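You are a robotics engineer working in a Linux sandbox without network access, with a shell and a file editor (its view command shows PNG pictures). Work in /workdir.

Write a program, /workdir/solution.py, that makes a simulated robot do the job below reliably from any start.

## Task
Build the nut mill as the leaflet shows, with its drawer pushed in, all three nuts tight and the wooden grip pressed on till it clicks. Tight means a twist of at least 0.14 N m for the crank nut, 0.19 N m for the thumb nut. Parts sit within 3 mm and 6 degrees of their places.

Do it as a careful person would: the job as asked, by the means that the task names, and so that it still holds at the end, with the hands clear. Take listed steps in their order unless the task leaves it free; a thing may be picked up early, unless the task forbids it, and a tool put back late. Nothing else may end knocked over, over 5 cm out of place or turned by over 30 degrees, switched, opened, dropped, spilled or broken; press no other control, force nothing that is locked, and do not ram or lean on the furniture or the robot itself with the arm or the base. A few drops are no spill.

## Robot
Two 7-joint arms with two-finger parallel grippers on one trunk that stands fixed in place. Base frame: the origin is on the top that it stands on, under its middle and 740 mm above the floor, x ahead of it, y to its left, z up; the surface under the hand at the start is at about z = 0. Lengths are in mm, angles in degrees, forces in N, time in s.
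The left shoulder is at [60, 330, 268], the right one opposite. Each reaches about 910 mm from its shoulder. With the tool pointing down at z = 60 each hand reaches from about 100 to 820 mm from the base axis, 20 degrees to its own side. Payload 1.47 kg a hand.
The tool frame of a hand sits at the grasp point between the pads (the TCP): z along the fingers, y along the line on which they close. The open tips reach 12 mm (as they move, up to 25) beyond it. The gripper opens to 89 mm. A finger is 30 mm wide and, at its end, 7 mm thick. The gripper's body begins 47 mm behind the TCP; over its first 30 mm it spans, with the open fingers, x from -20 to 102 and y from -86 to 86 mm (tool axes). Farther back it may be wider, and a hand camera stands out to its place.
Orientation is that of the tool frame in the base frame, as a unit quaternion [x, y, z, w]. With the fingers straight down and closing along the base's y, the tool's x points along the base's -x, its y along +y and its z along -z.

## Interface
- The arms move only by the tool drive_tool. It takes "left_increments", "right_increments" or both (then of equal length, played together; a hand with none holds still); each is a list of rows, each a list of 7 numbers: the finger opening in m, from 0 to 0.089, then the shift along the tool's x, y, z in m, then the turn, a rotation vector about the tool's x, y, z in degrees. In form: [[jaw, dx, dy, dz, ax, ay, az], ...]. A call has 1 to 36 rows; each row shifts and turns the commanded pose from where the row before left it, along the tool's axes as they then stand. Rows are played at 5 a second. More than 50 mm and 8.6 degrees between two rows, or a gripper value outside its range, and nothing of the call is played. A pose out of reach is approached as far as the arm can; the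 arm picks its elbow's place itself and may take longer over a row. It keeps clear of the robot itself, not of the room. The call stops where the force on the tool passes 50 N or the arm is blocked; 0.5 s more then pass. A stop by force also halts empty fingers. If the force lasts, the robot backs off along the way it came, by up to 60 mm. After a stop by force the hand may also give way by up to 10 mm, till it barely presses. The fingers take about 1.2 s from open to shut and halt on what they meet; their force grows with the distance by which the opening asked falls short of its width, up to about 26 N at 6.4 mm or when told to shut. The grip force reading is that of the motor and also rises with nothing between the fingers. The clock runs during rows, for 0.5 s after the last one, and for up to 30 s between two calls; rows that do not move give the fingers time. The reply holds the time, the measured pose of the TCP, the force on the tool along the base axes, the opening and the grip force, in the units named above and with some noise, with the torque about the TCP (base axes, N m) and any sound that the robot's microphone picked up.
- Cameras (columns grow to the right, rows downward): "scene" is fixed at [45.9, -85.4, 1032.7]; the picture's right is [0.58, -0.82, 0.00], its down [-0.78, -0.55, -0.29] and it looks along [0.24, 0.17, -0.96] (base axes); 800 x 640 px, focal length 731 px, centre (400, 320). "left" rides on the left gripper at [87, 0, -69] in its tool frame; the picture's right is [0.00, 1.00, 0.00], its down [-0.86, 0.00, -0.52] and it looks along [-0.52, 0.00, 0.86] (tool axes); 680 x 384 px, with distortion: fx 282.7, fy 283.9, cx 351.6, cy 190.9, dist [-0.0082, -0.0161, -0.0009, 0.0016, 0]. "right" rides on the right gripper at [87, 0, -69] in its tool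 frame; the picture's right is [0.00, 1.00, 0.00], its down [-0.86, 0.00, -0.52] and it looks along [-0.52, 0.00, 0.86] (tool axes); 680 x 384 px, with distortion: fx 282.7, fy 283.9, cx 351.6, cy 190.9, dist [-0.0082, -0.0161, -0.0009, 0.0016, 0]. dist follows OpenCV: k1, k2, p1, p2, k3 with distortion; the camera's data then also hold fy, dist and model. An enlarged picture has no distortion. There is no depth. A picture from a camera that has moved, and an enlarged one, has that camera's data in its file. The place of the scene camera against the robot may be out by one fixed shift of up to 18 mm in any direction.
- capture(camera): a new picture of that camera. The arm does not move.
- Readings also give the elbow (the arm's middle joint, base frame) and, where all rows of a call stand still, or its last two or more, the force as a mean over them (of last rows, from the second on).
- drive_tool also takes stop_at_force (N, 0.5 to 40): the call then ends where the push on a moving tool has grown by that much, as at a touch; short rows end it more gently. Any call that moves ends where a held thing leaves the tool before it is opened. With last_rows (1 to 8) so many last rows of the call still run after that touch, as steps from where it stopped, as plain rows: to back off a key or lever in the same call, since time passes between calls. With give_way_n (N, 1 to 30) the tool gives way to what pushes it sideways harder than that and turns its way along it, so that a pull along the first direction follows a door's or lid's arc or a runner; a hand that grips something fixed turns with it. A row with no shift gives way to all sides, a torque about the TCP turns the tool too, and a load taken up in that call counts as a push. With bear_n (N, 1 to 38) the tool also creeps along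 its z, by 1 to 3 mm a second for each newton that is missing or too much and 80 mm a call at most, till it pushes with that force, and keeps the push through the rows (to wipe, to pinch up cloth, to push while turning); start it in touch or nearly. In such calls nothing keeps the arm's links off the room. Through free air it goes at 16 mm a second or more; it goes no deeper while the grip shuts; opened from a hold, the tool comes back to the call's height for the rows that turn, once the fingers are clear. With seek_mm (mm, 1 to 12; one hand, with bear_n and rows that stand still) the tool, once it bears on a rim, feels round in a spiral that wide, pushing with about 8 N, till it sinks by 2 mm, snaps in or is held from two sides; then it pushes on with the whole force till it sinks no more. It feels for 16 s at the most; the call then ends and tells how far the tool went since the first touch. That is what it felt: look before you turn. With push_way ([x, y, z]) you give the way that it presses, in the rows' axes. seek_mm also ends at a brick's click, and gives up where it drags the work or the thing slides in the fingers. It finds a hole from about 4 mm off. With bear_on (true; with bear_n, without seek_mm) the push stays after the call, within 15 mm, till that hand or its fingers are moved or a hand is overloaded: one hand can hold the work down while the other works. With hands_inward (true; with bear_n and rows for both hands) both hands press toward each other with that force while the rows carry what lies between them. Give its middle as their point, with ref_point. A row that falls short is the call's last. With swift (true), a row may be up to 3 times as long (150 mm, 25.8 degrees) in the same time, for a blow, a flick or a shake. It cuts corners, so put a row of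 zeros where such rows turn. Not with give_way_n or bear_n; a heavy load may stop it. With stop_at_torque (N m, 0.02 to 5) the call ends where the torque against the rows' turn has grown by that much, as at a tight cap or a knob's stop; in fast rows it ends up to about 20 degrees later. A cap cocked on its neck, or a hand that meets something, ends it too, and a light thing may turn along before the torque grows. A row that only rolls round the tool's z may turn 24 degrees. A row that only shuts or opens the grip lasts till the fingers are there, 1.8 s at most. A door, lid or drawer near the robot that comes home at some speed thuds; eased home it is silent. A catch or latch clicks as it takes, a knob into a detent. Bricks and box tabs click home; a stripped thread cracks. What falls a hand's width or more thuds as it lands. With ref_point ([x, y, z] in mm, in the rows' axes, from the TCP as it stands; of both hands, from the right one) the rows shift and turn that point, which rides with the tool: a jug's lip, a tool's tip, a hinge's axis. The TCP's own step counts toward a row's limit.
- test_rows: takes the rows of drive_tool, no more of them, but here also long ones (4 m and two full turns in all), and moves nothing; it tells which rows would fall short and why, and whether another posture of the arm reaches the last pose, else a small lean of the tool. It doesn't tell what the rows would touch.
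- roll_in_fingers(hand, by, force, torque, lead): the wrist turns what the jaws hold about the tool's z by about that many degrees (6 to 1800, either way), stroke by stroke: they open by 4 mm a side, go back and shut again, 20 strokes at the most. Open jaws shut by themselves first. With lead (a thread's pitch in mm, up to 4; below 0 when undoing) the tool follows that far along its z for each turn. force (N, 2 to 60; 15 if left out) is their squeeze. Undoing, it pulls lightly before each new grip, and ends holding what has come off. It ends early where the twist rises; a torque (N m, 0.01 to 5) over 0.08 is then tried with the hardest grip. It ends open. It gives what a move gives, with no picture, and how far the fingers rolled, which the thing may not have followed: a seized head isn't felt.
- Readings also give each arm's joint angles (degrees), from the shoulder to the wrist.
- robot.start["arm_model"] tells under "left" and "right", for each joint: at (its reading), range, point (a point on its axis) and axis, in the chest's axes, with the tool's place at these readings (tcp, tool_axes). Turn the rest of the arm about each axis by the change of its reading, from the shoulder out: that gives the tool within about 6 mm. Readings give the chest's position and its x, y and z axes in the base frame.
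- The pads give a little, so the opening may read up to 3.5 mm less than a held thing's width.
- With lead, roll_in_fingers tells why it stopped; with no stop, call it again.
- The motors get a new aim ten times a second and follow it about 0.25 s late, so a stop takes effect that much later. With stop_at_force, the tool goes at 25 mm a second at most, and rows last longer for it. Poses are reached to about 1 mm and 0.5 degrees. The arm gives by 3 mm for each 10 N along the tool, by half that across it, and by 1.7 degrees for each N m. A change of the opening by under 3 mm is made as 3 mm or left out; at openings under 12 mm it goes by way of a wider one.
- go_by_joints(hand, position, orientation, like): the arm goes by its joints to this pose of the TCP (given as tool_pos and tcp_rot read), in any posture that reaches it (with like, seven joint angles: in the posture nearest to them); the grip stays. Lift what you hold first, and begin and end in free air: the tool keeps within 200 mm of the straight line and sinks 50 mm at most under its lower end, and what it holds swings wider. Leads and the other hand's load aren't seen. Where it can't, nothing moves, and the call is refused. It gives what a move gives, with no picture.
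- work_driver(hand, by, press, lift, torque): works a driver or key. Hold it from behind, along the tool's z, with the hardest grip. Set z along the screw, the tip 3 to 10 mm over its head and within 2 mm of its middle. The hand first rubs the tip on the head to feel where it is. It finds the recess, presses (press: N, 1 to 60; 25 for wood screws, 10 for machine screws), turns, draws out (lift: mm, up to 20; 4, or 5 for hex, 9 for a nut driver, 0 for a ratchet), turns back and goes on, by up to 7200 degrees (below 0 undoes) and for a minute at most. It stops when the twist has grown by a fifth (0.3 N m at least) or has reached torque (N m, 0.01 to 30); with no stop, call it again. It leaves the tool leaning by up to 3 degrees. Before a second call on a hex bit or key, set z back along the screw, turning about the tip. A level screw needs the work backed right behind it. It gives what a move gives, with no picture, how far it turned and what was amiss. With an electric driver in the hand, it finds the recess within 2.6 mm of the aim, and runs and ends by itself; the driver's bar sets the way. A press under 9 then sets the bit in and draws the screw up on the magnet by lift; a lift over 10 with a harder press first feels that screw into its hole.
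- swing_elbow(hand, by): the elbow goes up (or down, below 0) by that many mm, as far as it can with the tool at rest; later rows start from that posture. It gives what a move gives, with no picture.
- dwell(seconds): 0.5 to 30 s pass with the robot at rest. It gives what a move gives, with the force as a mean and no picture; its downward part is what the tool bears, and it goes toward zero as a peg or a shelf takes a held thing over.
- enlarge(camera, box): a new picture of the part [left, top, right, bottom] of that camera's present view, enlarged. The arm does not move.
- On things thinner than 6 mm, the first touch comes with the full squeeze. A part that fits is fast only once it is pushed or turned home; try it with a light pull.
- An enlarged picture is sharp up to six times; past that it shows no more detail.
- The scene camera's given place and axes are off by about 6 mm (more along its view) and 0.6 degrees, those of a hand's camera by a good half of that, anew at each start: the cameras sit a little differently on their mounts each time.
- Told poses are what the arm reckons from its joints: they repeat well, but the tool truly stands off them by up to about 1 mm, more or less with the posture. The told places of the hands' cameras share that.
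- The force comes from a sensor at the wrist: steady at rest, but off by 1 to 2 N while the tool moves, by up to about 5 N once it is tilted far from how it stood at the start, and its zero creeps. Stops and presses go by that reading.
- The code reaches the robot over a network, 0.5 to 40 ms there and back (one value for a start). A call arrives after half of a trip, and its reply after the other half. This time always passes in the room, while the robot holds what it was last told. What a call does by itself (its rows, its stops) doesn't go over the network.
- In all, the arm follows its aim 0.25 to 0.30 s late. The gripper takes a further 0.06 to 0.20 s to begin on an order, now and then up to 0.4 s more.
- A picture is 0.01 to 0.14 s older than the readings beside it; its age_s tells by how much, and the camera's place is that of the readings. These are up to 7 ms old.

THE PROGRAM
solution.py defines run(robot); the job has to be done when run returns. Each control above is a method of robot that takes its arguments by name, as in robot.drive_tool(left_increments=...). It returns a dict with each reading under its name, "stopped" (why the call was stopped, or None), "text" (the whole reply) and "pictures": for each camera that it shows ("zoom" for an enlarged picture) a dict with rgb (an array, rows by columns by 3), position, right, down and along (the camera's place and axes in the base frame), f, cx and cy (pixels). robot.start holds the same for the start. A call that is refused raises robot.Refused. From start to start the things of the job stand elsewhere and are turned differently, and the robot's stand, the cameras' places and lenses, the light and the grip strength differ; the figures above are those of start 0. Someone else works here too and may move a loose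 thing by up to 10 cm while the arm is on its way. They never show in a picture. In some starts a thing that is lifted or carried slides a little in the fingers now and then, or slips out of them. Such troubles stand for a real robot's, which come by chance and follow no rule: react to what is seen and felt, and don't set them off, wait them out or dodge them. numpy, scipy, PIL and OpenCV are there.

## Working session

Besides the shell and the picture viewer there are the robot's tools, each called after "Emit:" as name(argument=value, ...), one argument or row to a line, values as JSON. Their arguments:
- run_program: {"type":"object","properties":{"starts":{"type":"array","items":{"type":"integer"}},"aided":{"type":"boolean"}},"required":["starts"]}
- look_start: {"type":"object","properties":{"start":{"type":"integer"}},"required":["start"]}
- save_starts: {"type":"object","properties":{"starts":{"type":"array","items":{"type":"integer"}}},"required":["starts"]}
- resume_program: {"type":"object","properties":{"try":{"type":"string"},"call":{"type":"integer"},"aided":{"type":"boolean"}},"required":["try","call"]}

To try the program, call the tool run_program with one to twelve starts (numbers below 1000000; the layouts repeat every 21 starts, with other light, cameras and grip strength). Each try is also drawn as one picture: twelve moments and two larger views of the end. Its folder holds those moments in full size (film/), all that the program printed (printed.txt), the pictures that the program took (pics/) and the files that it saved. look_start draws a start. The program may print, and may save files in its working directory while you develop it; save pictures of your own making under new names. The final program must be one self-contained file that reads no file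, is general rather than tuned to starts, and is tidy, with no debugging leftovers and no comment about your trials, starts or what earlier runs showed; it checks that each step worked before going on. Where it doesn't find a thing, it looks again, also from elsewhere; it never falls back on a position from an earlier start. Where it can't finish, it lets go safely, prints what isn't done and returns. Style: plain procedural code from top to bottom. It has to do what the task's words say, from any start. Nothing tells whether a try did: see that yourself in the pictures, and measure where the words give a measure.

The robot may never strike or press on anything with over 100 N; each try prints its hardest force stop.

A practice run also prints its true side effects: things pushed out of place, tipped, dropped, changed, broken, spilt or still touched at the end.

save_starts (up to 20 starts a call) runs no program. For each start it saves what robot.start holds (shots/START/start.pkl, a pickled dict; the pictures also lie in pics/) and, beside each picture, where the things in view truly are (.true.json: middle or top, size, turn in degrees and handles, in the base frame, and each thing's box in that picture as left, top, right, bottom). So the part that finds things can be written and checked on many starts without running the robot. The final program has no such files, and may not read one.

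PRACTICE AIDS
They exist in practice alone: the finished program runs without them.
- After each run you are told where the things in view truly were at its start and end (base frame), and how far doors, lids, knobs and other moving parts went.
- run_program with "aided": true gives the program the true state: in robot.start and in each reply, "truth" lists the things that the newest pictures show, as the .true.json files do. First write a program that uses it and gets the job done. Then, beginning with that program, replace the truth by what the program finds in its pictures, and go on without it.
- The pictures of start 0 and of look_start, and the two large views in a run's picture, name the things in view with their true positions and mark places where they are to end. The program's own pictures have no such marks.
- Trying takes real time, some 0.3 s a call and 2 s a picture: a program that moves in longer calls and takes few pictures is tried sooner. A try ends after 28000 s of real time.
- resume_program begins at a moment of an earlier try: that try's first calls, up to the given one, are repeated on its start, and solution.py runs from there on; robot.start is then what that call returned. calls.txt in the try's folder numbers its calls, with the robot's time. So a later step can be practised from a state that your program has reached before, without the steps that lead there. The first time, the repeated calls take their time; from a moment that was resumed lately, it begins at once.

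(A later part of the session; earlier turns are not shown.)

```bash
cd /workdir; cat src/80_steps*
```

```text
# ---------------------------------------------------------------------------------------------
# The steps of the leaflet
# ---------------------------------------------------------------------------------------------

# For each part: where its foot ends in the mill's axes, the height of what it has to pass over,
# and what it is aimed at.
SEATS = {
    'drawer': ((0, -19.5, 10), 85, 'body'),
    'ring': ((0, 0, 63.9), 70, 'body'),
    'shaft': ((0, 0, 57), 88, 'body'),
    'hopper': ((0, 0, 70), 181, 'ring'),
    'spacer 1': ((-POST_X, 0, 64), 146, 'post'),
    'spacer 2': ((POST_X, 0, 64), 146, 'post'),
    'bar': ((0, 0, 124), 181, 'body'),
    'thumb nut 1': ((-POST_X, 0, 134), 146, 'post'),
    'thumb nut 2': ((POST_X, 0, 134), 146, 'post'),
    'bush': ((0, 0, 134), 181, 'tip'),
    'collar': ((0, 0, 144), 181, 'tip'),
    'crank': ((0, 0, 159.5), 181, 'tip'),
    'crank nut': ((0, 0, 170), 181, 'tip'),
    'grip': ((CRANK_THROW, 0, 169), 192, 'pin'),
}
# The things that those guides belong to.
OWNERS = {'body': 'body', 'ring': 'ring', 'post': 'body', 'tip': 'shaft', 'pin': 'crank'}
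# How far above its seat the hand lets a part go: spacers slide the last of the way, beside the
# hopper's rim, and nuts are screwed down.
LET_GO_ABOVE = {'spacer': 13, 'thumb nut': 10, 'crank nut': 7, 'grip': 1}
# The thread's pitch and the twist that a nut is tightened with.
THREADS = {'thumb nut': (1.25, 0.3), 'crank nut': (1.0, 0.23)}
STROKE = 150
NUT_GAPE = 35
CRANK_YAW = -45
REGRIPS = 5
# Shifts and turns that are tried in turn where a part does not go down.
NUDGES = ((0, 0, 0), (0.9, 0, 12), (-0.9, 0, -12), (0, 0.9, 24), (0, -0.9, -24), (0, 0, 36), (0, 0, -36), (0, 0, 45))


def note_built(work, name, pose):
    work['things'][name] = {'on': 'body', 'seat': inverse(pose_of(work, 'body')) @ pose, 'doubt': 0}


def slide_in(work, hand):
    """Carries the held drawer into the slot, as far as the fingers can go; tells whether it got there."""
    before, inside = (pose_of(work, 'body') @ pose @ hold_on(work, 'drawer') for pose in DRAWER_WAY)
    if push_to(work, hand, before, 4) > 2:
        rise(work, hand, 60)
        if has_slid(work, hand, 'drawer'):
            return False
        raise RuntimeError('something lies before the slot')
    for aside in (0, 1.2, -1.2, 2.4, -2.4):
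        shift = pose_of(work, 'body')[:3, 0] * aside
        settle(work, hand, shifted(before, shift))
        if has_slid(work, hand, 'drawer'):
            rise(work, hand, 60)
            return False
        short = push_to(work, hand, shifted(inside, shift), 6)
        show(work, hand, 'drawer short %.1f' % short)
        if short < 8:
            return True
        go_straight(work, hand, shifted(before, shift), 8)
    raise RuntimeError('the drawer does not enter the slot')


def insert_drawer(work):
    hand = work['builder']
    site_mill(work)
    mill, cloud = pose_of(work, 'body'), obstacles(work, ['drawer'])

    def suits(hold):
        return drawer_hold_suits(work, mill, hold, cloud)

    for _ in range(REGRIPS):
        fetch(work, 'drawer', suits)
        way = [mill @ pose @ hold_on(work, 'drawer') for pose in DRAWER_WAY]
        if not carry_over(work, hand, 'drawer', [shifted(way[0], 75 * UP), *way]):
            raise RuntimeError('there is no way to carry the drawer')
        if not has_slid(work, hand, 'drawer') and slide_in(work, hand):
            return let_go(work, hand, 'drawer', pose_of(work, 'drawer'))
        set_down(work, hand, 'drawer', suits)
    raise RuntimeError('the drawer keeps sliding in the fingers')


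def push_drawer(work):
    """Pushes the drawer home by its knob."""
    hand = work['builder']
    for force in (5, 8):
        mill, cloud = pose_of(work, 'body'), obstacles(work)
        work['jaw'][hand] = 0
        starts = [start for y in (-160, -138) for start in ranked(pushing_poses(y), lambda pose: awkwardness(work, hand, mill @ pose, 0, cloud, 50))]
        start = next((pose for pose in starts if travel(work, hand, shifted(mill @ pose, 45 * UP), [mill @ pose])), None)
        if start is None or push_to(work, hand, mill @ start, 4) > 3:
            del work['things']['drawer']
            raise RuntimeError('the fingers do not get before the drawer')
        home = shifted(start, (0, -86 - start[1, 3], 0))
        push_to(work, hand, mill @ home, force)
        show(work, hand, 'pushed ' + P(inverse(mill) @ tool_pose(work, hand)))
        go_straight(work, hand, mill @ shifted(home, (0, -26, 0)), 8)
        note_built(work, 'drawer', mill @ pose_at(SEATS['drawer'][0]))
        rise(work, hand, 100)
        set_jaw(work, hand, 60)
        expect(work, hand, 'body', 5, 2.5)
        if not measure(work, hand, 'drawer', 8):
            break
        log('   drawer at', P(work['things']['drawer']['seat']))
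        if abs(work['things']['drawer']['seat'][1, 3] - SEATS['drawer'][0][1]) < 2:
            return
    del work['things']['drawer']
    raise RuntimeError('the drawer is not seen all the way in')


def in_slot(work):
    """Whether the drawer has entered its slot; one that is seen nowhere is looked for there."""
    if 'drawer' not in work['things']:
        return True
    pose = inverse(pose_of(work, 'body')) @ pose_of(work, 'drawer')
    return abs(pose[0, 3]) < 8 and -112 < pose[1, 3] < 0 and abs(yaw_of(pose)) < 15


def fit_drawer(work):
    if not in_slot(work):
        insert_drawer(work)
    note_built(work, 'drawer', pose_of(work, 'body') @ DRAWER_WAY[1])
    push_drawer(work)
    work['kept free'] = np.zeros((0, 4))


def base_for(work, name):
    """The axes that the part's seat is told in, as far as they are known now."""
    owner = pose_of(work, OWNERS[SEATS[name][2]])
    return flat_pose(*owner[:2, 3], 0, yaw_of(owner))


def seats_for(work, name):
    """The poses in which the part may sit."""
    yaws = {'bar': (0, 180), 'crank': (0, 90, 180, 270)}.get(name, ANY_WAY)
    return [base_for(work, name) @ flat_pose(*SEATS[name][0], yaw) for yaw in yaws]


def guide_of(work, name):
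    """The shape and the pose of what the part is aimed at, and the things that may hide it."""
    place, _, guide = SEATS[name]
    if guide == 'body':
        return form_of(work, 'body'), pose_of(work, 'body'), neighbours(work, 'body')
    others = [(shape_of(other), pose_of(work, other)) for other in (*riders(work, 'body'), name) if other != OWNERS[guide]]
    return SHAPES[guide], pose_of(work, OWNERS[guide]) @ flat_pose(place[0] * (guide == 'post'), 0), others


def peek_poses(work, hand, name, over):
    """Poses near the given one from which the hand's camera sees the guide past the held part, the best first."""
    form, pose, others = guide_of(work, name)
    fingers, in_hand = shape(finger_blocks(opening_of(work, hand))), work['things'][name]['in hand']
    others, cloud = [thing for thing in others if thing[0] is not shape_of(name)], obstacles(work)

    def cost(tool):
        view = dict(camera_of(work, hand, tool), screens=[(fingers, tool), (shape_of(name), tool @ in_hand)])
        shown = len(visible_edges(form, pose, view, others)[0]) + 1
        strain = awkwardness(work, hand, tool, opening_of(work, hand), cloud, load=load_of(work, hand))
        # The crank sags, so the height of its pin is in doubt.
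        slant = angle_between(view['pose'][:3, 3] - middle_of(form, pose), UP) * (name == 'grip')
        return np.linalg.norm(tool[:3, 3] - over[:3, 3]) / 130 - np.log(shown) + strain / 5 + slant / 15

    ahead = np.cross(UP, over[:3, 1])
    return ranked([shifted(over, up * UP + aside * over[:3, 1] - back * ahead)
                   for up in (6, 40, 95) for aside in (0, 30, -30) for back in (0, 60, 120)], cost)


def aim(work, hand, name):
    """Measures where the part has to go."""
    guide = SEATS[name][2]
    if guide == 'body':
        return expect(work, hand, guide, 4, 2.5)
    form, rough, others = guide_of(work, name)
    reach, swing = 8 if guide == 'pin' else 4, 20 * (name == 'crank')
    views = [look(work, hand, corners(form, rough, reach + 5))]
    pose, match = find_near(form, rough, views, reach, swing, others, LEVEL_PLAY * (1, 1, 1, 1, 1, swing / 10))
    log('   aim', guide, P(pose), 'moved', (pose - rough)[:3, 3], '%.1f' % wrap(yaw_of(pose) - yaw_of(rough)), '%.2f' % match)
    if match < 0.2:
        raise RuntimeError(f'the {OWNERS[guide]} is not where it was')
    note_pose(work, OWNERS[guide], pose @ inverse(rough) @ pose_of(work, OWNERS[guide]))


def carry_over(work, hand, name, way):
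    """Brings the held part to the first pose of its way, and measures its guide; tells whether it could."""
    if not any(travel(work, hand, pose, way) for pose in peek_poses(work, hand, name, way[0])[:2]):
        return False
    log('   peek', way[0][:3, :3].T @ (tool_pose(work, hand) - way[0])[:3, 3])
    aim(work, hand, name)
    return travel(work, hand, way[0], way[1:])


def lower_onto(work, hand, name, seat, height):
    """Lowers the held part, feeling for its seat; gives the seat, or None if the part has to be gripped anew."""
    low, cloud, clear = LET_GO_ABOVE.get(kind_of(name), 0), obstacles(work), seat[2, 3] + height
    for x, y, yaw in NUDGES if name == 'crank' else NUDGES[:5]:
        turn, slid = turned((0, 0, yaw * (name == 'crank'))), has_slid(work, hand, name)
        goal = seat @ pose_at((x, y, low)) @ turn @ hold_on(work, name)
        if slid and ('nut' in name or not fits(work, hand, goal, opening_of(work, hand) + 9, cloud)):
            break
        settle(work, hand, shifted(goal, (height - low) * UP))
        short = push_to(work, hand, shifted(goal, -2 * UP * (kind_of(name) != 'spacer')), 4 if 'nut' in name or name == 'grip' else 7) - 2
        show(work, hand, 'down %s short %.1f' % (name, short))
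        if short < 2:
            return seat @ turn
        height = low + short + 3
        rise(work, hand, 3)
    rise(work, hand, clear - pose_of(work, name)[2, 3])
    return None


def stroke_from(pose):
    """The poses through which the tool turns in a stroke at a nut."""
    return [pose @ turned((0, 0, angle)) for angle in (0, STROKE / 2, STROKE)]


def put_on(work, name):
    """Fetches a part and lowers it onto its seat, still holding it; gives the seat."""
    hand, ((_, _, z), top, _) = work['builder'], SEATS[name]
    low, height = LET_GO_ABOVE.get(kind_of(name), 0), top + 10 - z
    cloud = obstacles(work, [name])

    def at_seat(seat, hold):
        return stroke_from(shifted(seat @ hold, low * UP))[:3 if 'nut' in name else 1]

    def cost(seat, hold):
        later = min(fork_cost(work, 'pin', seat, cloud), 10) if name == 'crank' else 0
        return later + max(awkwardness(work, hand, pose, gape_for(name, hold), cloud, height - low) for pose in at_seat(seat, hold))

    def suits(hold):
        return hold[2, 0] > -0.1 and any(np.isfinite(cost(seat, hold)) for seat in seats_for(work, name))

    for _ in range(REGRIPS):
        fetch(work, name, suits)
        work['tried'].add(name)
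        hold, base = hold_on(work, name), base_for(work, name)
        for seat in ranked(seats_for(work, name), partial(cost, hold=hold))[:6]:
            if carry_over(work, hand, name, [shifted(seat @ hold, height * UP), *at_seat(seat, hold)]):
                reached = lower_onto(work, hand, name, base_for(work, name) @ inverse(base) @ seat, height)
                if reached is not None:
                    return reached
                break
        set_down(work, hand, name, suits)
    raise RuntimeError(f'the {name} does not get to its seat')


def seen_seated(work, hand, name, seat):
    """The part's pose on or above its seat, if the hand's camera shows it there."""
    form, others = shape_of(name), things_near(work, seat[:3, 3], name)
    views = [look(work, hand, corners(form, seat, 12))]
    shifts = [z * UP + aside * tool_pose(work, hand)[:3, 1] for z in np.arange(-3, 14, 0.5) for aside in np.arange(-2, 2.1, 0.5)]
    pose = sweep(form, [seat], views, np.array(shifts), 0.7, others)[0]
    play = np.array([0.3, 0.3, 1, 4, 4, 4] if name == 'crank' else [0.3, 0.3, 1, 0, 0, 0])
    pose, match = fit(form, pose, views, play, others=others)
    log('   seated', name, (pose - seat)[:3, 3], 'tilt %.1f' % tilt_of(pose), '%.2f' % match, '%.2f' % colour_match(kind_of(name), pose, views))
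    return pose if match * colour_match(kind_of(name), pose, views) > 0.2 else None


def find_on_mill(work, name, seats):
    """Looks for the part on those seats, from where the builder is and then from other sides."""
    hand = work['builder']
    out = bearing(pose_of(work, 'body')[:3, 3] - work['shoulder'][hand])
    for roll in (None, 0, 100, -100):
        for seat in seats:
            if roll is None or go_to_see(work, hand, corners(shape_of(name), seat), out + roll, (0, 0, 60)):
                pose = seen_seated(work, hand, name, seat)
                if pose is not None:
                    return pose
    work['things'].pop(name, None)
    raise RuntimeError(f'the {name} is not to be seen')


def lost_on_the_way(work, name):
    """Whether the part has been in the builder's hand and is now seen nowhere on the table."""
    return name in work['tried'] and name not in work['things']


def fit_part(work, name):
    hand = work['builder']
    if name == 'grip':
        work['heard'] = ''
        find_crank(work)
        note_pose(work, 'crank', flat_pose(*pose_of(work, 'crank')[:2, 3], 158, yaw_of(pose_of(work, 'crank'))))
    seats = seats_for(work, name)[:4 if name == 'crank' else 1]
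    if not lost_on_the_way(work, name):
        seats = [put_on(work, name)]
        let_go(work, hand, name, seats[0])
    pose = find_on_mill(work, name, seats)
    if pose[2, 3] > seats[0][2, 3] + (9 if name == 'grip' else 2.5):
        note_pose(work, name, pose)
        raise RuntimeError(f'the {name} stands too high')
    note_built(work, name, pose if name == 'crank' else seats[0])


def fork(work, part, opening):
    """Sets the helper's fingers on both sides of the crank's pin or grip and shuts them to that opening, if it can."""
    helper, cloud = other_hand(work['builder']), obstacles(work, ['crank', 'grip'])
    work['jaw'][helper] = FORKS[part][-1]
    for _, pose in forks(work, part, pose_of(work, 'crank'), cloud):
        if travel(work, helper, pose @ pose_at((0, 0, -50)), [pose]):
            settle(work, helper, pose @ pose_at((0, 0, -40)), 0.5)
            short = push_to(work, helper, pose, 4)
            show(work, helper, 'fork short %.1f' % short)
            if short < 6:
                set_jaw(work, helper, opening)
                return True
            go_straight(work, helper, pose @ pose_at((0, 0, -50)))
    return False


def unfork(work, part):
    helper = other_hand(work['builder'])
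    set_jaw(work, helper, FORKS[part][-1])
    go_straight(work, helper, tool_pose(work, helper) @ pose_at((0, 0, -50)))
    park(work, helper)


def screw_down(work, name):
    """Turns the nut under the builder's fingers till it is tight."""
    hand, (pitch, torque) = work['builder'], THREADS[kind_of(name)]
    start, lowest = tool_pose(work, hand), (pose_of(work, name) @ upright_holds(name, 0)[0])[2, 3]
    for _ in range(32):
        stopped = call(work, 'roll_in_fingers', hand=hand, by=STROKE, lead=pitch, torque=torque)['stopped']
        work['jaw'][hand] = opening_of(work, hand)
        show(work, hand, 'rolled %s' % joints_of(work, hand))
        if np.linalg.norm((tool_pose(work, hand) - start)[:2, 3]) > 7:
            work['things'][name] = {'pose': flat_pose(*tool_pose(work, hand)[:2, 3], SEATS[name][0][2]), 'doubt': 2}
            raise RuntimeError(f'the {name} has come off its thread')
        if stopped:
            break
        start[2, 3] = max(tool_pose(work, hand)[2, 3], lowest)
        settle(work, hand, start, 0.6)
    pose = seen_seated(work, hand, name, pose_of(work, name))
    if pose is None:
        del work['things'][name]
        raise RuntimeError(f'the {name} is not seen on its thread')
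    if 'rose to the torque' not in (stopped or '') or pose[2, 3] > SEATS[name][0][2] + 2:
        raise RuntimeError(f'the {name} does not get down and tight')


def find_crank(work):
    """Looks which way the crank points."""
    hand, form, others = work['builder'], SHAPES['crank'], neighbours(work, 'crank')
    hub = pose_of(work, 'crank')[:3, 3]
    out, circle = bearing(hub - work['shoulder'][hand]), hub + rim(95, 20)[:, :3]
    for roll in (0, 100, -100):
        if go_to_see(work, hand, circle, out + roll, (-50, 0, 80)):
            views = [look(work, hand, circle)]
            poses = [flat_pose(*hub, yaw) @ turned((0, sag, 0)) for yaw in range(0, 360, 3) for sag in (0, 6)]
            pose = sweep(form, poses, views, level_grid(3, 1.5), 1.5, others)[0]
            pose, match = fit(form, pose, views, np.array([0.5, 0.5, 0.5, 1, 1, 2]), others=others)
            log('   crank', P(pose), '%.2f' % match)
            if match * colour_match('crank', pose, views) > 0.2:
                turn = flat_pose(*hub, yaw_of(pose)) @ inverse(flat_pose(*hub, yaw_of(pose_of(work, 'crank'))))
                for name in ('shaft', 'grip') if built(work, 'grip') else ('shaft',):
                    note_pose(work, name, turn @ pose_of(work, name))
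                return note_pose(work, 'crank', pose)
    raise RuntimeError('the crank is not to be seen')


def turn_crank(work, turn):
    """Turns the crank by its grip, or by its pin as long as that is bare."""
    hand, crank = work['builder'], pose_of(work, 'crank')
    tips, width = (188, 26) if built(work, 'grip') else (174, 8)
    spots = [carry(flat_pose(*crank[:2, 3], 0, yaw_of(crank) + angle), (CRANK_THROW, 0, tips))
             for angle in np.linspace(0, turn, int(abs(turn) / 4) + 2)]
    cloud, opening = obstacles(work, ['grip', 'crank']), width + 12
    arcs = [[holding_pose(spot, width, heading, 0) for spot in spots] for heading in ANY_WAY]
    work['jaw'][hand] = opening
    for arc in ranked(arcs, lambda arc: max(awkwardness(work, hand, pose, opening, cloud) for pose in arc[::4] + arc[-1:]))[:4]:
        if travel(work, hand, shifted(arc[0], 45 * UP), arc[::4] + arc[-1:]):
            if push_to(work, hand, arc[0], 4) > 3:
                raise RuntimeError('something is in the way of the fingers at the crank')
            set_jaw(work, hand, 0)
            drive(work, hand, [shifted(pose, 2 * UP) for pose in arc[1:] + arc[-1:]], stop_at_force=12)
            show(work, hand, 'turned %.0f' % turn)
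            set_jaw(work, hand, opening)
            rise(work, hand, 50)
            return find_crank(work)
    raise RuntimeError('there is no way to turn the crank')


def ready_crank(work, part):
    """Turns the crank to where the helper can get at its pin or grip, unless it stands well and has not been tried there."""
    find_crank(work)
    cloud, crank = obstacles(work, ['crank', 'grip', *loose_parts(work)]), pose_of(work, 'crank')

    def cost(turn):
        bother = abs(turn) / 200 if turn else 3 if (part, 'forked') in work['tried'] else -2.5
        return fork_cost(work, part, flat_pose(*crank[:2, 3], 0, yaw_of(crank) + turn), cloud) + bother

    turn = min(sorted(range(-180, 180, 20), key=abs), key=cost)
    work['tried'].add((part, 'forked'))
    if turn:
        turn_crank(work, turn)


def return_to_nut(work, name):
    """Sets the open fingers round a nut that stands on its thread."""
    hand = work['builder']
    strokes, cloud = [stroke_from(pose_of(work, name) @ hold) for hold in upright_holds(name, 0)], obstacles(work, [name])
    work['jaw'][hand] = NUT_GAPE
    strokes = ranked(strokes, lambda stroke: max(awkwardness(work, hand, pose, NUT_GAPE, cloud, 45) for pose in stroke))
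    if not any(travel(work, hand, shifted(stroke[0], 45 * UP), stroke) for stroke in strokes[:4]):
        raise RuntimeError(f'there is no way to the {name}')
    push_to(work, hand, shifted(tool_pose(work, hand), -41 * UP), 4)


def fit_nut(work, name):
    hand = work['builder']
    if lost_on_the_way(work, name):
        seats = seats_for(work, name)[:1]
        find_on_mill(work, name, seats)
        note_built(work, name, seats[0])
    if name == 'crank nut':
        ready_crank(work, 'pin')
    if built(work, name):
        return_to_nut(work, name)
    else:
        note_built(work, name, put_on(work, name))
    try:
        if name == 'crank nut' and not fork(work, 'pin', 13):
            raise RuntimeError('the crank cannot be held')
        screw_down(work, name)
    finally:
        set_jaw(work, hand, NUT_GAPE)
        rise(work, hand, 45)
        if name == 'crank nut' and opening_of(work, other_hand(hand)) < 20:
            unfork(work, 'pin')


def press_from_above(work, force):
    """Presses on the grip's head with the shut fingers; the arm and the crank give a good way under that."""
    hand, cloud = work['builder'], obstacles(work, ['grip'])
    poses = [holding_pose((*pose_of(work, 'grip')[:2, 3], 194), 0, heading, 0) for heading in ANY_WAY]
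    work['jaw'][hand] = 0
    for pose in ranked(poses, lambda pose: awkwardness(work, hand, pose, 0, cloud, 40))[:4]:
        if travel(work, hand, shifted(pose, 34 * UP), [pose]):
            short = push_to(work, hand, shifted(pose, -force * UP), force)
            show(work, hand, 'pressed %.1f' % short)
            return rise(work, hand, 40)


def press_grip(work):
    """Squeezes the grip onto its pin, with a finger under the crank; if that brings no click, presses it from above."""
    ready_crank(work, 'grip')
    park(work, work['builder'])
    if fork(work, 'grip', 0):
        call(work, 'dwell', seconds=1.5)
        show(work, other_hand(work['builder']), 'pinched')
        unfork(work, 'grip')
    for force in (18, 32):
        if 'snap' not in work['heard']:
            press_from_above(work, force)
    if 'snap' not in work['heard']:
        point_crank(work)
        raise RuntimeError('the grip does not click')


def point_crank(work):
    """Turns the crank to where the leaflet shows it."""
    find_crank(work)
    for _ in range(4):
        turn = wrap(yaw_of(pose_of(work, 'body')) + CRANK_YAW - yaw_of(pose_of(work, 'crank')))
        if abs(turn) < 2:
            return
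        turn_crank(work, turn)
    raise RuntimeError('the crank does not stay where it is turned to')


STEPS = [('fitting the drawer', fit_drawer)]
STEPS += [(f'fitting the {name}', partial(fit_nut if 'nut' in name else fit_part, name=name)) for name in PARTS[1:]]
STEPS += [('pressing the grip on', press_grip), ('turning the crank to its place', point_crank)]


def make_safe(work):
    """Lifts the hands clear, and leaves what they hold on the table."""
    for hand in HANDS:
        if tool_pose(work, hand)[2, 3] < 250:
            push_to(work, hand, shifted(tool_pose(work, hand), 70 * UP), 15)
    for hand in HANDS:
        name = held_by(work, hand)
        if name:
            has_slid(work, hand, name)
            set_down(work, hand, name)


def attempt(work, step, *arguments):
    """Does a step and tells whether it worked."""
    try:
        step(work, *arguments)
        return True
    except Exception as mishap:
        print(f'At {work["readings"]["time"]:.0f} s: {mishap}.')
        work['mishaps'].append(str(mishap))
        log('MISHAP', mishap if isinstance(mishap, RuntimeError) else traceback.format_exc())
        checkpoint(work, 'mishap%d' % work['calls'])
        return False


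def hopeless(work):
    """Whether the present step has gone wrong too often, or the same way again and again."""
    return len(work['mishaps']) > 15 or any(work['mishaps'].count(mishap) > 4 for mishap in work['mishaps'])


def run(robot):
    work, done = begin(robot), 0
    while done < len(STEPS) and not hopeless(work):
        if attempt(work, survey):
            while done < len(STEPS) and attempt(work, STEPS[done][1]):
                done, work['mishaps'] = done + 1, []
                checkpoint(work, 'step%d' % done)
        attempt(work, make_safe)
    for hand in HANDS:
        attempt(work, park, hand)
    print('Not done: ' + ', '.join(what for what, _ in STEPS[done:]) if done < len(STEPS) else 'The nut mill is built.')
```

```bash
cd /workdir; cat src/70_siting.py; cat src/00_head.py
```

```text
# ---------------------------------------------------------------------------------------------
# Giving the mill room: it is dragged by its posts till every step can be done on it
# ---------------------------------------------------------------------------------------------

PLINTH = block(-80, 80, -65, 65, 0, 6)
RUNWAY = block(-47, 47, -178, -65, 0, 6)
DRAWER_WAY = (flat_pose(0, -114, 12.5), flat_pose(0, -59, 12.5))
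TRAIL = 120
# How the helper's fingers go round the crank's pin, and over and under its grip: height, pitch,
# rolls, how far the grasp point stays before the pin, and opening.
FORKS = {'pin': (189.5, 80, (0,), 6, 26), 'grip': (181.5, 90, (-90, 90), 13, 66)}


def drag_outcome(side, vector):
    """How the mill moves, in its own axes, when a post is dragged: it trails like a cart."""
    post, back, poses = np.array([side * POST_X, 0.0, 0]), np.array([-side, 0.0, 0]), []
    for _ in range(10):
        trailing, post = post + TRAIL * back, post + vector / 10
        back = (trailing - post) / np.linalg.norm(trailing - post)
        poses.append(flat_pose(*(post + POST_X * back)[:2], 0, bearing(-side * back)))
    return poses[4::5]


DRAGS = [(side, vector, drag_outcome(side, vector)) for side in (-1, 1) for angle in (0, 45, -45, 100, -100)
         for vector in [spin((0, 0, angle)) @ (side * 45, 0, 0)]]


def border_of(area):
    return frame(area['low'][0], area['high'][0], area['low'][1], area['high'][1], 0)[::4, :3]


def pushing_poses(y):
    """Tool poses, in the mill's axes, with the edge of the shut fingers toward the drawer's knob."""
    return [holding_pose((0, y, 21), 0, heading, 0) for heading in (90, 270)]


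def forks(work, part, crank, cloud):
    """The poses, each after its cost, in which the helper's fingers stand on both sides of that part of the crank."""
    helper, pin, (z, pitch, rolls, back, opening) = other_hand(work['builder']), carry(crank, (CRANK_THROW, 0, 0)), FORKS[part]
    shoulder, options = work['shoulder'][helper], []
    for aside, roll in product((0, -15, 15, -30, 30), rolls):
        heading = yaw_of(crank) + 180 + aside
        if abs(wrap(heading - bearing(pin - shoulder))) < 55:
            pose = pose_at((*pin[:2], z), tool_axes(heading, pitch)) @ flat_pose(0, 0, -back, roll)
            folded = max(240 - np.linalg.norm((carry(pose, (0, 0, -300)) - shoulder)[:2]), 0)
            cost = max(awkwardness(work, helper, pose @ pose_at((0, 0, out)), opening, cloud) for out in (0, -50))
            options.append((cost + folded / 40 + abs(aside) / 40, pose))
    return ranked(options, lambda option: option[0])


def fork_cost(work, part, crank, cloud):
    return min((cost for cost, _ in forks(work, part, crank, cloud)), default=np.inf)


def drawer_hold_suits(work, mill, hold, cloud):
    return all(fits(work, work['builder'], mill @ pose @ hold, gape_for('drawer', hold), cloud, 50) for pose in DRAWER_WAY)


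def hands_can_work(work, mill, cloud):
    """Whether the hands have the room and the reach for the drawer and the nuts with the mill at that pose."""
    hand = work['builder']
    nuts = [[mill @ holding_pose((x, 0, 138), 26, heading, 0) for heading in range(0, 360, 45)] for x in (-POST_X, POST_X)]
    return (any(drawer_hold_suits(work, mill, hold, cloud) for hold in upright_holds('drawer', 0))
            and any(fits(work, hand, mill @ pose, 0, cloud, 50) for pose in pushing_poses(-140))
            and all(hand_room(work, pose, 35, cloud) > 4 for poses in nuts for pose in poses)
            and all(any(awkwardness(work, hand, pose, 35, cloud) < 4 for pose in poses) for poses in nuts)
            and any(fork_cost(work, 'pin', mill @ turned((0, 0, yaw)), cloud) < 5 for yaw in range(0, 360, 30)))


def plan_drags(work):
    """The fewest drags that give the mill room, as a list of indices into DRAGS."""
    loose = loose_parts(work)
    cloud = obstacles(work, ['body', *loose])
    low, middle, high = (gap_map(work, cloud[cloud[:, 2] >= z]) for z in (0, 125, 210))
    centres = np.array([middle_of(shape_of(name), pose_of(work, name)) for name in loose])
    sizes = np.array([np.linalg.norm((shape_of(name)['high'] - shape_of(name)['low'])[:2]) / 2.4 for name in loose])
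    posts = np.array([(-POST_X, 0, 0), (POST_X, 0, 0)])

    def spots(mills, points):
        return np.einsum('nij,kj->nki', mills[:, :3, :3], points) + mills[:, None, :3, 3]

    def gap(grid, mills, points):
        return grid[cell_of(work, spots(mills, points))].min(1)

    def reach(mills, hand, points):
        return np.linalg.norm((spots(mills, points) - work['shoulder'][hand])[..., :2], axis=-1)

    def swept(mills, area):
        local = np.einsum('nji,nkj->nki', mills[:, :2, :2], centres[:, :2] - mills[:, None, :2, 3])
        beyond = np.maximum(area['low'][:2] - local, local - area['high'][:2])
        return np.linalg.norm(beyond.clip(0), axis=-1) < sizes + 15

    def roomy(mills, spare):
        near = reach(mills, work['builder'], posts)
        return ((gap(low, mills, border_of(RUNWAY)) > 4 + spare) & (gap(high, mills, posts) > 116 + spare)
                & (near.min(1) > 255 + spare) & (near.max(1) < 610 - spare)
                & (reach(mills, other_hand(work['builder']), posts).mean(1) < 940 - spare))

    mills, plans, cleared = pose_of(work, 'body')[None], [[]], np.zeros((1, len(loose)), bool)
    best, least, seen = None, np.inf, set()
    while len(mills) and len(plans[0]) < min(least, 12):
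        costs = len(plans[0]) + 1.5 * (cleared | swept(mills, RUNWAY)).sum(1) * bool(plans[0])
        costs[~roomy(mills, 14 if plans[0] else 0)] = np.inf
        for i in np.argsort(costs)[:12]:
            if costs[i] < least and hands_can_work(work, mills[i], cloud):
                best, least = plans[i], costs[i]
        onward, room = [], np.minimum(gap(low, mills, border_of(PLINTH)) - 1, 16)
        for number, (side, _, (half, whole)) in enumerate(DRAGS):
            post, ends = posts[[(side + 1) // 2]], mills @ whole
            able = (gap(low, mills @ half, border_of(PLINTH)) >= room) & (gap(low, ends, border_of(PLINTH)) >= room)
            for at in (mills, ends):
                able &= (gap(middle, at, post) > 55) & (np.abs(reach(at, work['builder'], post)[:, 0] - 440) < 240)
            more = cleared | swept(mills @ half, PLINTH) | swept(ends, PLINTH)
            onward += [(more[i].sum(), ends[i], plans[i] + [number], more[i]) for i in np.flatnonzero(able)]
        fresh = []
        for _, mill, plan, more in sorted(onward, key=lambda option: option[0]):
            key = (round(mill[0, 3] / 18), round(mill[1, 3] / 18), round(yaw_of(mill) / 12))
            if key not in seen:
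                seen.add(key)
                fresh.append((mill, plan, more))
        mills, plans, cleared = np.array([f[0] for f in fresh]), [f[1] for f in fresh], np.array([f[2] for f in fresh])
    if best is None:
        raise RuntimeError('there is no place to work on the mill')
    return best


def drag(work, side, vector):
    hand, mill = work['builder'], pose_of(work, 'body')
    cloud, others, way = obstacles(work), obstacles(work, ['body']), mill[:3, :3] @ vector
    holds = [holding_pose((side * POST_X, 0, 80), 8, bearing(vector) + heading, 0) for heading in ANY_WAY]

    def cost(hold):
        return (awkwardness(work, hand, mill @ hold, 22, cloud, 80) + awkwardness(work, hand, shifted(mill @ hold, way), 22, others, 80)
                + 3 * abs(hold[:3, 0] @ vector) / np.linalg.norm(vector))

    work['jaw'][hand] = 22
    for hold in ranked(holds, cost)[:5]:
        if travel(work, hand, shifted(mill @ hold, 85 * UP), [mill @ hold, shifted(mill @ hold, way)]):
            break
    else:
        raise RuntimeError('the post cannot be reached')
    expect(work, hand, 'body', 6, 5)
    mill = pose_of(work, 'body')
    settle(work, hand, shifted(mill @ hold, 70 * UP), 0.5)
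    if push_to(work, hand, mill @ hold, 6) > 3:
        raise RuntimeError('something is in the way of the fingers at the post')
    set_jaw(work, hand, 0)
    short = push_to(work, hand, shifted(mill @ hold, way), 32)
    show(work, hand, 'dragged %.1f' % short)
    set_jaw(work, hand, 22)
    rise(work, hand, 100)
    note_pose(work, 'body', mill @ drag_outcome(side, vector * (1 - short / np.linalg.norm(vector)))[-1], 5)
    expect(work, hand, 'body', 18, 15)


def in_the_way(work, area, margin):
    """The loose parts within the margin of some points of the table."""
    gaps = gap_map(work, area)
    return [name for name in loose_parts(work)
            if gaps[cell_of(work, carry(pose_of(work, name), surface(shape_of(name))))].min() < margin]


def site_mill(work):
    """Drags the mill to where it has room, and clears the drawer's way into it."""
    for _ in range(40):
        plan, mills = plan_drags(work), [pose_of(work, 'body')]
        for number in plan:
            mills += [mills[-1] @ pose for pose in DRAGS[number][2]]
        area = np.vstack([carry(mill, surface(shape([PLINTH]))) for mill in mills[1:]] + [carry(mills[-1], surface(shape([RUNWAY])))])
        work['kept free'] = np.c_[area, np.zeros(len(area))]
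        blockers = [name for name in in_the_way(work, area, 14 if plan else 6) if plan or name != 'drawer']
        log('   plan', plan, 'to', P(mills[-1]), 'blockers', blockers)
        if blockers:
            move_aside(work, blockers[0])
        elif plan:
            park(work, other_hand(work['builder']))
            drag(work, *DRAGS[plan[0]][:2])
        else:
            return
    raise RuntimeError('the mill does not get to where it has room')
"""Builds the nut mill."""

from functools import partial
from itertools import islice, product

import cv2
import numpy as np
from scipy.spatial.distance import cdist
from scipy.spatial.transform import Rotation
```

```bash
cd /workdir; cat src/45_routes.py; cat dev/t30.py
```

```text
# ---------------------------------------------------------------------------------------------
# The arms' postures
# ---------------------------------------------------------------------------------------------

# From shoulder to elbow, wrist and grasp point, each in the axes of its own link.
UPPER_ARM, FOREARM, HAND = np.array([(52.5, 0, 293), (-77.5, 0, 342.5), (-76, 0, 246.8)])
# Balls (x, y, z, radius) that fill the left elbow and forearm, in the forearm's axes.
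BALLS = np.array([(0, 0, 0, 58), (0, 50, 0, 52), (0, 95, 0, 48), (-55, 70, 60, 52), (-77, 20, 130, 52), (-77, 10, 165, 52),
                  (-77, 0, 200, 52), (-77, 0, 235, 58), (-77, 0, 270, 68), (-77, 0, 306, 68), (-77, 0, 342, 68)], float)
ACROSS = np.array([0, 1.0, 0])


def side_of(hand):
    return 1 if hand == 'left' else -1


def other_hand(hand):
    return HANDS[hand == 'left']


def spins(axis, angles):
    return Rotation.from_rotvec(np.outer(angles, axis), degrees=True).as_matrix()


def units(vectors):
    return vectors / np.linalg.norm(vectors, axis=-1, keepdims=True)


def angle_of(sine, cosine):
    return np.degrees(np.arctan2(sine, cosine))


def joints_of(work, hand):
    return np.array(work['readings'][hand + '_joint angles'])


def arm_at(work, hand, postures):
    """The tool's poses and the arm's balls for rows of joint angles."""
    turns = list(map(spins, [-side_of(hand) * UP, ACROSS] * 4, np.transpose(postures)))
    upper = turns[0] @ turns[1] @ turns[2]
    fore = upper @ turns[3]
    wrist = fore @ turns[4] @ turns[5]
    elbows, tools = work['shoulder'][hand] + upper @ UPPER_ARM, np.tile(np.eye(4), (len(upper), 1, 1))
    tools[:, :3, :3], tools[:, :3, 3] = wrist @ turns[6] * (-1, -1, 1), elbows + fore @ FOREARM + wrist @ HAND
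    balls = np.tile(BALLS * (1, side_of(hand), 1, 1), (len(upper), 1, 1))
    balls[..., :3] = elbows[:, None] + balls[..., :3] @ fore.transpose(0, 2, 1)
    return tools, balls


def postures_for(work, hand, pose):
    """Rows of joint angles that take the tool to the pose, and how far each tips the elbow aside."""
    upper_length, fore_length = np.linalg.norm([UPPER_ARM, FOREARM], axis=1)
    out, axes = pose[:3, 3] - work['shoulder'][hand], pose[:3, :3] * (-1, -1, 1)
    roll = wrap(angle_of(*(np.cross(UP, out) @ axes)[:2]) + np.arange(0, 360, 5))
    wrist = axes @ spins(UP, -roll)
    way = out - wrist @ HAND
    span = np.linalg.norm(way, axis=1)
    able = (span > 100) & (span < upper_length + fore_length - 12)
    span, way = span.clip(100, upper_length + fore_length - 12), units(way)
    at_wrist = np.arccos((span ** 2 + fore_length ** 2 - upper_length ** 2) / (2 * span * fore_length))
    at_shoulder = np.arccos((span ** 2 + upper_length ** 2 - fore_length ** 2) / (2 * span * upper_length))
    dip = at_wrist - np.arctan(FOREARM[0] / FOREARM[2])
    bend = np.degrees(dip + at_shoulder + np.arctan(UPPER_ARM[0] / UPPER_ARM[2]))
    # The elbow has to stand so that the forearm is square to the wrist's hinge.
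    top = units(UP - way[:, 2:] * way)
    aside = np.cross(top, way)
    along, above, beside = ((wrist[:, :, 1] * axis).sum(1) for axis in (way, top, aside))
    cosine = along / np.tan(dip) / np.hypot(above, beside)
    swivel = np.arctan2(beside, above) - np.sign(beside) * np.arccos(cosine.clip(-1, 1))
    raised = np.cos(swivel)[:, None] * top + np.sin(swivel)[:, None] * aside
    hinge, forward = np.cross(raised, way), np.cos(dip)[:, None] * way - np.sin(dip)[:, None] * raised
    fore = np.stack([np.cross(hinge, forward), hinge, forward], -1)
    upper, last = fore @ spins(ACROSS, -bend), fore.transpose(0, 2, 1) @ wrist
    ahead = np.where(upper[:, 2, 0] > 0, -1, 1)
    postures = np.c_[angle_of(ahead * upper[:, 1, 2], ahead * upper[:, 0, 2]),
                     ahead * np.degrees(np.arccos(upper[:, 2, 2].clip(-1, 1))),
                     angle_of(ahead * upper[:, 2, 1], -ahead * upper[:, 2, 0]), bend,
                     angle_of(-last[:, 0, 1], last[:, 1, 1]), angle_of(-last[:, 2, 0], last[:, 2, 2]), roll]
    postures[:, ::2] *= -side_of(hand)
    able &= np.abs(cosine) < 1
    return postures[able], np.degrees(swivel[able])


def wall_room(work, low, high):
    """How far boxes with those corners stay from the walls."""
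    (_, right), (back, left) = work['table']
    return np.minimum.reduce([back - high[..., 0], left - high[..., 1], low[..., 1] - right])


def arm_room(work, balls):
    """For each posture, how far its balls stay from the walls and the mast; they may come nearer to the table."""
    centres, radii = balls[..., :3], balls[..., 3:]
    mast = np.linalg.norm(centres[..., :2], axis=-1) - radii[..., 0] - 55
    return np.minimum.reduce([wall_room(work, centres - radii, centres + radii), mast, 4 * (centres - radii)[..., 2] - 16]).min(1)


def good_postures(work, hand, pose, like=None):
    """The joint angles that will do for the pose, each with its strain, the best first."""
    postures, swivel = postures_for(work, hand, pose)
    if not len(postures):
        return []
    low, high = work['ranges'][hand].T
    slack, room = np.minimum(postures - low, high - postures).min(1), arm_room(work, arm_at(work, hand, postures)[1])
    strain = ((swivel / 25) ** 2 + (postures[:, 2] / 70) ** 2 + (postures[:, 4] / 100) ** 2 + (postures[:, 6] / 130) ** 4
              + (1 - slack / 15).clip(0) ** 2 + (1.6 - room / 55).clip(0) ** 2)
    able = (slack > 3) & (room > 8) & (np.abs(swivel) < 60) & (np.abs(postures[:, 4]) < 100)
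    order = np.argsort(strain if like is None else strain + (((postures - like) / 20) ** 2).sum(1))
    return [(postures[i], strain[i]) for i in order if able[i]]


def best_posture(work, hand, pose, like=None):
    return next(iter(good_postures(work, hand, pose, like)), (None, np.inf))


def followed(work, hand, joints, poses):
    """The postures that the arm takes, from the given one on, when its tool is led through the poses."""
    postures, starts = [joints], [arm_at(work, hand, [joints])[0][0], *poses]
    for start, end in zip(starts, poses):
        for step in between(start, end, 25, 12):
            tools = np.vstack([arm_at(work, hand, joints + np.eye(8, 7, -1) / 100)[0], [step]])
            changes = np.c_[tools[1:, :3, 3] - tools[0, :3, 3], spin_of(tools[1:, :3, :3] @ tools[0, :3, :3].T)]
            joints = joints + np.linalg.pinv(changes[:7].T) @ changes[7] / 100
        postures.append(joints)
    return np.array(postures)


def wall_gaps(work, hand, joints, poses):
    """The room that the arm has in the given posture and at each of the poses that it is led through."""
    return arm_room(work, arm_at(work, hand, followed(work, hand, joints, poses))[1])


# ---------------------------------------------------------------------------------------------
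# Room to move
# ---------------------------------------------------------------------------------------------

ROOMY = 25
# About how far the hand goes for a degree of each joint.
LEVERS = np.array([8, 6, 4, 5, 4, 4, 1.5])


def around(cloud, place, reach):
    return cloud[(np.abs(cloud[:, 0] - place[0]) < reach) & (np.abs(cloud[:, 1] - place[1]) < reach)]


def room_round(form, pose, cloud):
    """How far the shape is from the cloud, up to ROOMY."""
    (low, high), (x, y, z, doubt) = extent(form, pose), cloud.T
    reach = doubt + ROOMY
    near = cloud[(z + reach > low[2]) & (x + reach > low[0]) & (x - reach < high[0]) & (y + reach > low[1]) & (y - reach < high[1])]
    points, reach = carry(inverse(pose), near[:, :3]), near[:, 3:] + ROOMY
    inside = ((points + reach > form['low']) & (points - reach < form['high'])).all(1)
    return np.min(distance_to(form, points[inside]) - near[inside, 3], initial=ROOMY)


def hand_room(work, pose, opening, cloud, load=None):
    """How far a hand and its load (a shape and its pose in the tool) stay from cloud, walls and table."""
    form = hand_shape(opening)
    low, high = extent(form, pose)
    room = min(room_round(form, pose, cloud), 6 * low[2], wall_room(work, low, high) - 5)
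    return min(room, room_round(load[0], pose @ load[1], cloud)) if load else room


def forearm_room(work, hand, balls, cloud):
    """How far the balls of one posture stay from the cloud, the arm's own base left aside and the elbow's play allowed for."""
    tall = cloud[cloud[:, 2] + cloud[:, 3] > (balls[:, 2] - balls[:, 3]).min() - ROOMY]
    tall = tall[np.linalg.norm(tall[:, :2] - work['shoulder'][hand][:2], axis=1) > 70]
    gaps = cdist(balls[:, :3], tall[:, :3]) - balls[:, 3:] - tall[:, 3] - 8
    return min(np.min(gaps, initial=ROOMY), arm_room(work, balls[None])[0])


def shoulder_balls(work, hand, joints):
    across = spin(-side_of(hand) * joints[0] * UP) @ ACROSS
    return np.c_[work['shoulder'][hand] + np.outer((-60, 0, 60), across), np.full(3, 62)]


def upper_arm(work, hand):
    """Balls (x, y, z, radius) that fill an arm from its shoulder to its elbow, as it stands."""
    return np.linspace((*work['shoulder'][hand], 110), (*work['readings'][hand + '_elbow'], 68), 4)


def awkwardness(work, hand, pose, opening, cloud, height=0, load=None):
    """How ill a pose suits the hand, coming straight down to it from that height; infinite if it won't do."""
    joints, strain = best_posture(work, hand, pose)
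    if np.isinf(strain):
        return np.inf
    room = forearm_room(work, hand, arm_at(work, hand, [joints])[1][0], cloud)
    cloud = np.vstack([around(cloud, pose[:3, 3], 400), shoulder_balls(work, hand, joints), upper_arm(work, other_hand(hand))])
    for z in spread(0, height, 18):
        room = min(room, hand_room(work, shifted(pose, z * UP), opening, cloud, load))
        if room < 1:
            return np.inf
    return 12 / room + strain


def fits(work, hand, pose, opening, cloud, height=0, load=None):
    return np.isfinite(awkwardness(work, hand, pose, opening, cloud, height, load))


def ranked(options, cost):
    """The options of finite cost, the cheapest first."""
    costs = [cost(option) for option in options]
    return [options[i] for i in np.argsort(costs, kind='stable') if np.isfinite(costs[i])]


def load_of(work, hand):
    name = held_by(work, hand)
    return name and (shape_of(name), work['things'][name]['in hand'])


def arm_cloud(work, hand):
    """Points (x, y, z, radius) that stand for an arm and its hand as they are."""
    balls = arm_at(work, hand, [joints_of(work, hand)])[1][0]
    skin = carry(tool_pose(work, hand), surface(hand_shape(opening_of(work, hand)))[::3])
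    return np.vstack([upper_arm(work, hand), balls + (0, 0, 0, 10), np.c_[skin, np.full(len(skin), 3)]])


def plain_routes(work, hand, first, last):
    """Lists of postures that lead from one posture to another: straight, and ever higher up, across and down."""
    start, goal = arm_at(work, hand, [first, last])[0]

    def raised(pose, joints, height):
        return [best_posture(work, hand, shifted(pose, (height - pose[2, 3]) * UP), joints)[0]] if height > pose[2, 3] + 5 else []

    lower, higher = sorted((start[2, 3], goal[2, 3]))
    if gap_between(start, goal) < 70 or lower > 160:
        yield [first, last]
    for height in (max(higher, 160), max(higher, 160) + 40, 250, 290, 330):
        route = [first, *raised(start, first, height), *raised(goal, last, height), last]
        if all(joints is not None for joints in route):
            yield route


def winding_route(work, hand, first, last, is_open):
    """Feels for a route from both of its ends, straight up at first and then at random, till the two meet."""
    trees, dice = ([[first]], [[last]]), np.random.default_rng(0)
    for turn in range(360):
        near, far = trees[::(-1) ** turn]
        branch = near[-1] if turn < 12 else near[dice.integers(len(near))]
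        pose = arm_at(work, hand, branch[-1:])[0][0]
        x, y, z, yaw = (0, 0, 30, 0) if turn < 12 else dice.uniform((-150, -150, -20, -70), (150, 150, 120, 70)) * dice.uniform(0.2, 1)
        pose = pose_at(pose[:3, 3] + (x, y, z), spin((0, 0, yaw)) @ pose[:3, :3])
        joints = best_posture(work, hand, pose, branch[-1])[0] if pose[2, 3] < 380 else None
        if joints is not None and is_open([branch[-1], joints]):
            near.append([*branch, joints])
            other = min(far, key=lambda route: np.abs(route[-1] - joints) @ LEVERS)
            if is_open([joints, other[-1]]):
                return (near[-1] + other[::-1])[::(-1) ** turn]
    return None


def steps_through(stops, rates):
    """Postures on the way through the stops, so close that the change of the joints times the rates is under 1."""
    return np.vstack([np.linspace(a, b, int(np.abs(b - a) @ rates) + 2)[1:] for a, b in zip(stops, stops[1:])])


def find_route(work, hand, goal, onward):
    """Postures that lead through free air from the present one to the goal, and let the tool go onward; or None."""
    load, first = load_of(work, hand), joints_of(work, hand)
    cloud = np.vstack([obstacles(work), arm_cloud(work, other_hand(hand))])
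    opening = max(opening_of(work, hand), work['jaw'][hand])
    postures = good_postures(work, hand, goal, best_posture(work, hand, onward[0])[0] if len(onward) else None)
    last = next((joints for joints, _ in postures[:8] if wall_gaps(work, hand, joints, onward).min() > 8), None)

    def room(pose, balls):
        return min(hand_room(work, pose, opening, cloud, load), forearm_room(work, hand, balls, cloud))

    def free(pose, balls):
        """Away from the route's ends, the hand has to stay high and keep more room."""
        height = min(end[2, 3] - 15 + max(gap_between(pose, end) - 50, 0) for end, _ in ends)
        need = min(min(gap - 1, 6) + gap_between(pose, end) / 10 for end, gap in ends)
        return pose[2, 3] > min(height, 125) and room(pose, balls) >= min(need, 12)

    def is_open(route):
        poses, balls = arm_at(work, hand, steps_through(route, LEVERS / 22))
        return all(map(free, poses[3::6], balls[3::6])) and all(map(free, poses, balls))

    if last is None:
        return None
    ends = [(pose, room(pose, balls)) for pose, balls in zip(*arm_at(work, hand, [first, last]))]
    if ends[1][1] < -3:
        return None
    return next(filter(is_open, plain_routes(work, hand, first, last)), None) or winding_route(work, hand, first, last, is_open)


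def take_posture(work, hand, joints):
    """Moves the arm's joints to those angles; tells whether the robot would."""
    pose = arm_at(work, hand, [joints])[0][0]
    try:
        reply = call(work, 'go_by_joints', hand=hand, position=pose[:3, 3].tolist(), like=joints.tolist(),
                     orientation=Rotation.from_matrix(pose[:3, :3]).as_quat().tolist())
    except work['robot'].Refused as refusal:
        log('   refused', hand, P(pose), joints, str(refusal)[:140])
        return False
    if reply['stopped']:
        raise RuntimeError(f'the {hand} hand was {reply["stopped"]}')
    return True


def take_route(work, hand, route):
    """Moves the arm through the postures; tells whether the robot would go all the way."""
    return all([take_posture(work, hand, joints) for joints in steps_through(leg, LEVERS / 650)][-1] for leg in zip(route, route[1:]))


def edge_away(work, hand):
    """Moves the tool a little up and, if there is room, away from the robot's own body."""
    pose, cloud = tool_pose(work, hand), obstacles(work)
    ways = pose[:2, 3] - np.array([*work['shoulder'].values(), UP])[:, :2]
    lift = 30 * (pose[2, 3] < 220)
    goal = shifted(pose, (*30 * units((ways / np.linalg.norm(ways, axis=1, keepdims=True) ** 3).sum(0)), lift))
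    roomy = hand_room(work, goal, opening_of(work, hand), cloud, load_of(work, hand)) > 5
    push_to(work, hand, goal if roomy else shifted(pose, 30 * UP), 10)


def travel(work, hand, goal, onward=()):
    """Takes the hand to the goal if there is a way; tells whether it is there and can go on through the onward poses."""
    for last_try in (False, True):
        route = find_route(work, hand, goal, onward)
        if route is None:
            log('   no route', hand, P(goal))
            return False
        if take_route(work, hand, route):
            break
        if last_try or tool_pose(work, hand)[2, 3] > 200 or np.abs(joints_of(work, hand) - route[0]).max() > 1:
            return False
        edge_away(work, hand)
    if not held_by(work, hand) and abs(opening_of(work, hand) - work['jaw'][hand]) > 2:
        set_jaw(work, hand, work['jaw'][hand])
    rows = rows_through(work, hand, onward)
    return not rows or 'every row is in reach' in call(work, 'test_rows', **{hand + '_increments': rows})['text']


def station(hand, x, y, heading, pitch):
    """A tool pose high over the table for the left hand, or its mirror image for the right one."""
    return pose_at((x, side_of(hand) * y, 300), tool_axes(side_of(hand) * heading, pitch))


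def park(work, hand):
    """Takes the hand up and out of the other one's way."""
    for _ in range(4):
        for x, y, heading in ((320, 560, 40), (390, 330, 0), (350, 300, 0)):
            goal = station(hand, x, y, heading, 0)
            miss = inverse(tool_pose(work, hand)) @ goal
            if np.linalg.norm(miss[:3, 3]) < 5 and np.linalg.norm(spin_of(miss[:3, :3])) < 5 or travel(work, hand, goal):
                return
        edge_away(work, hand)
    raise RuntimeError(f'there is no way back for the {hand} hand')
exec(open('/workdir/dev/rig.py').read())
LOG=sys.stdout
for run in sys.argv[1:]:
    w=restore(None,run,'step14'); f=restore(None,run,'fresh'); w['clutter']=f['clutter']; w['table']=f['table']
    cloud=obstacles(w,['crank','grip']); c=pose_of(w,'crank')
    for part in ('pin','grip'):
        out=[(y,fork_cost(w,part,flat_pose(*c[:2,3],0,y),cloud)) for y in range(-180,180,10)]
        print(run,c[:2,3],part,' '.join('%d:%.1f'%o for o in out if np.isfinite(o[1])))
```

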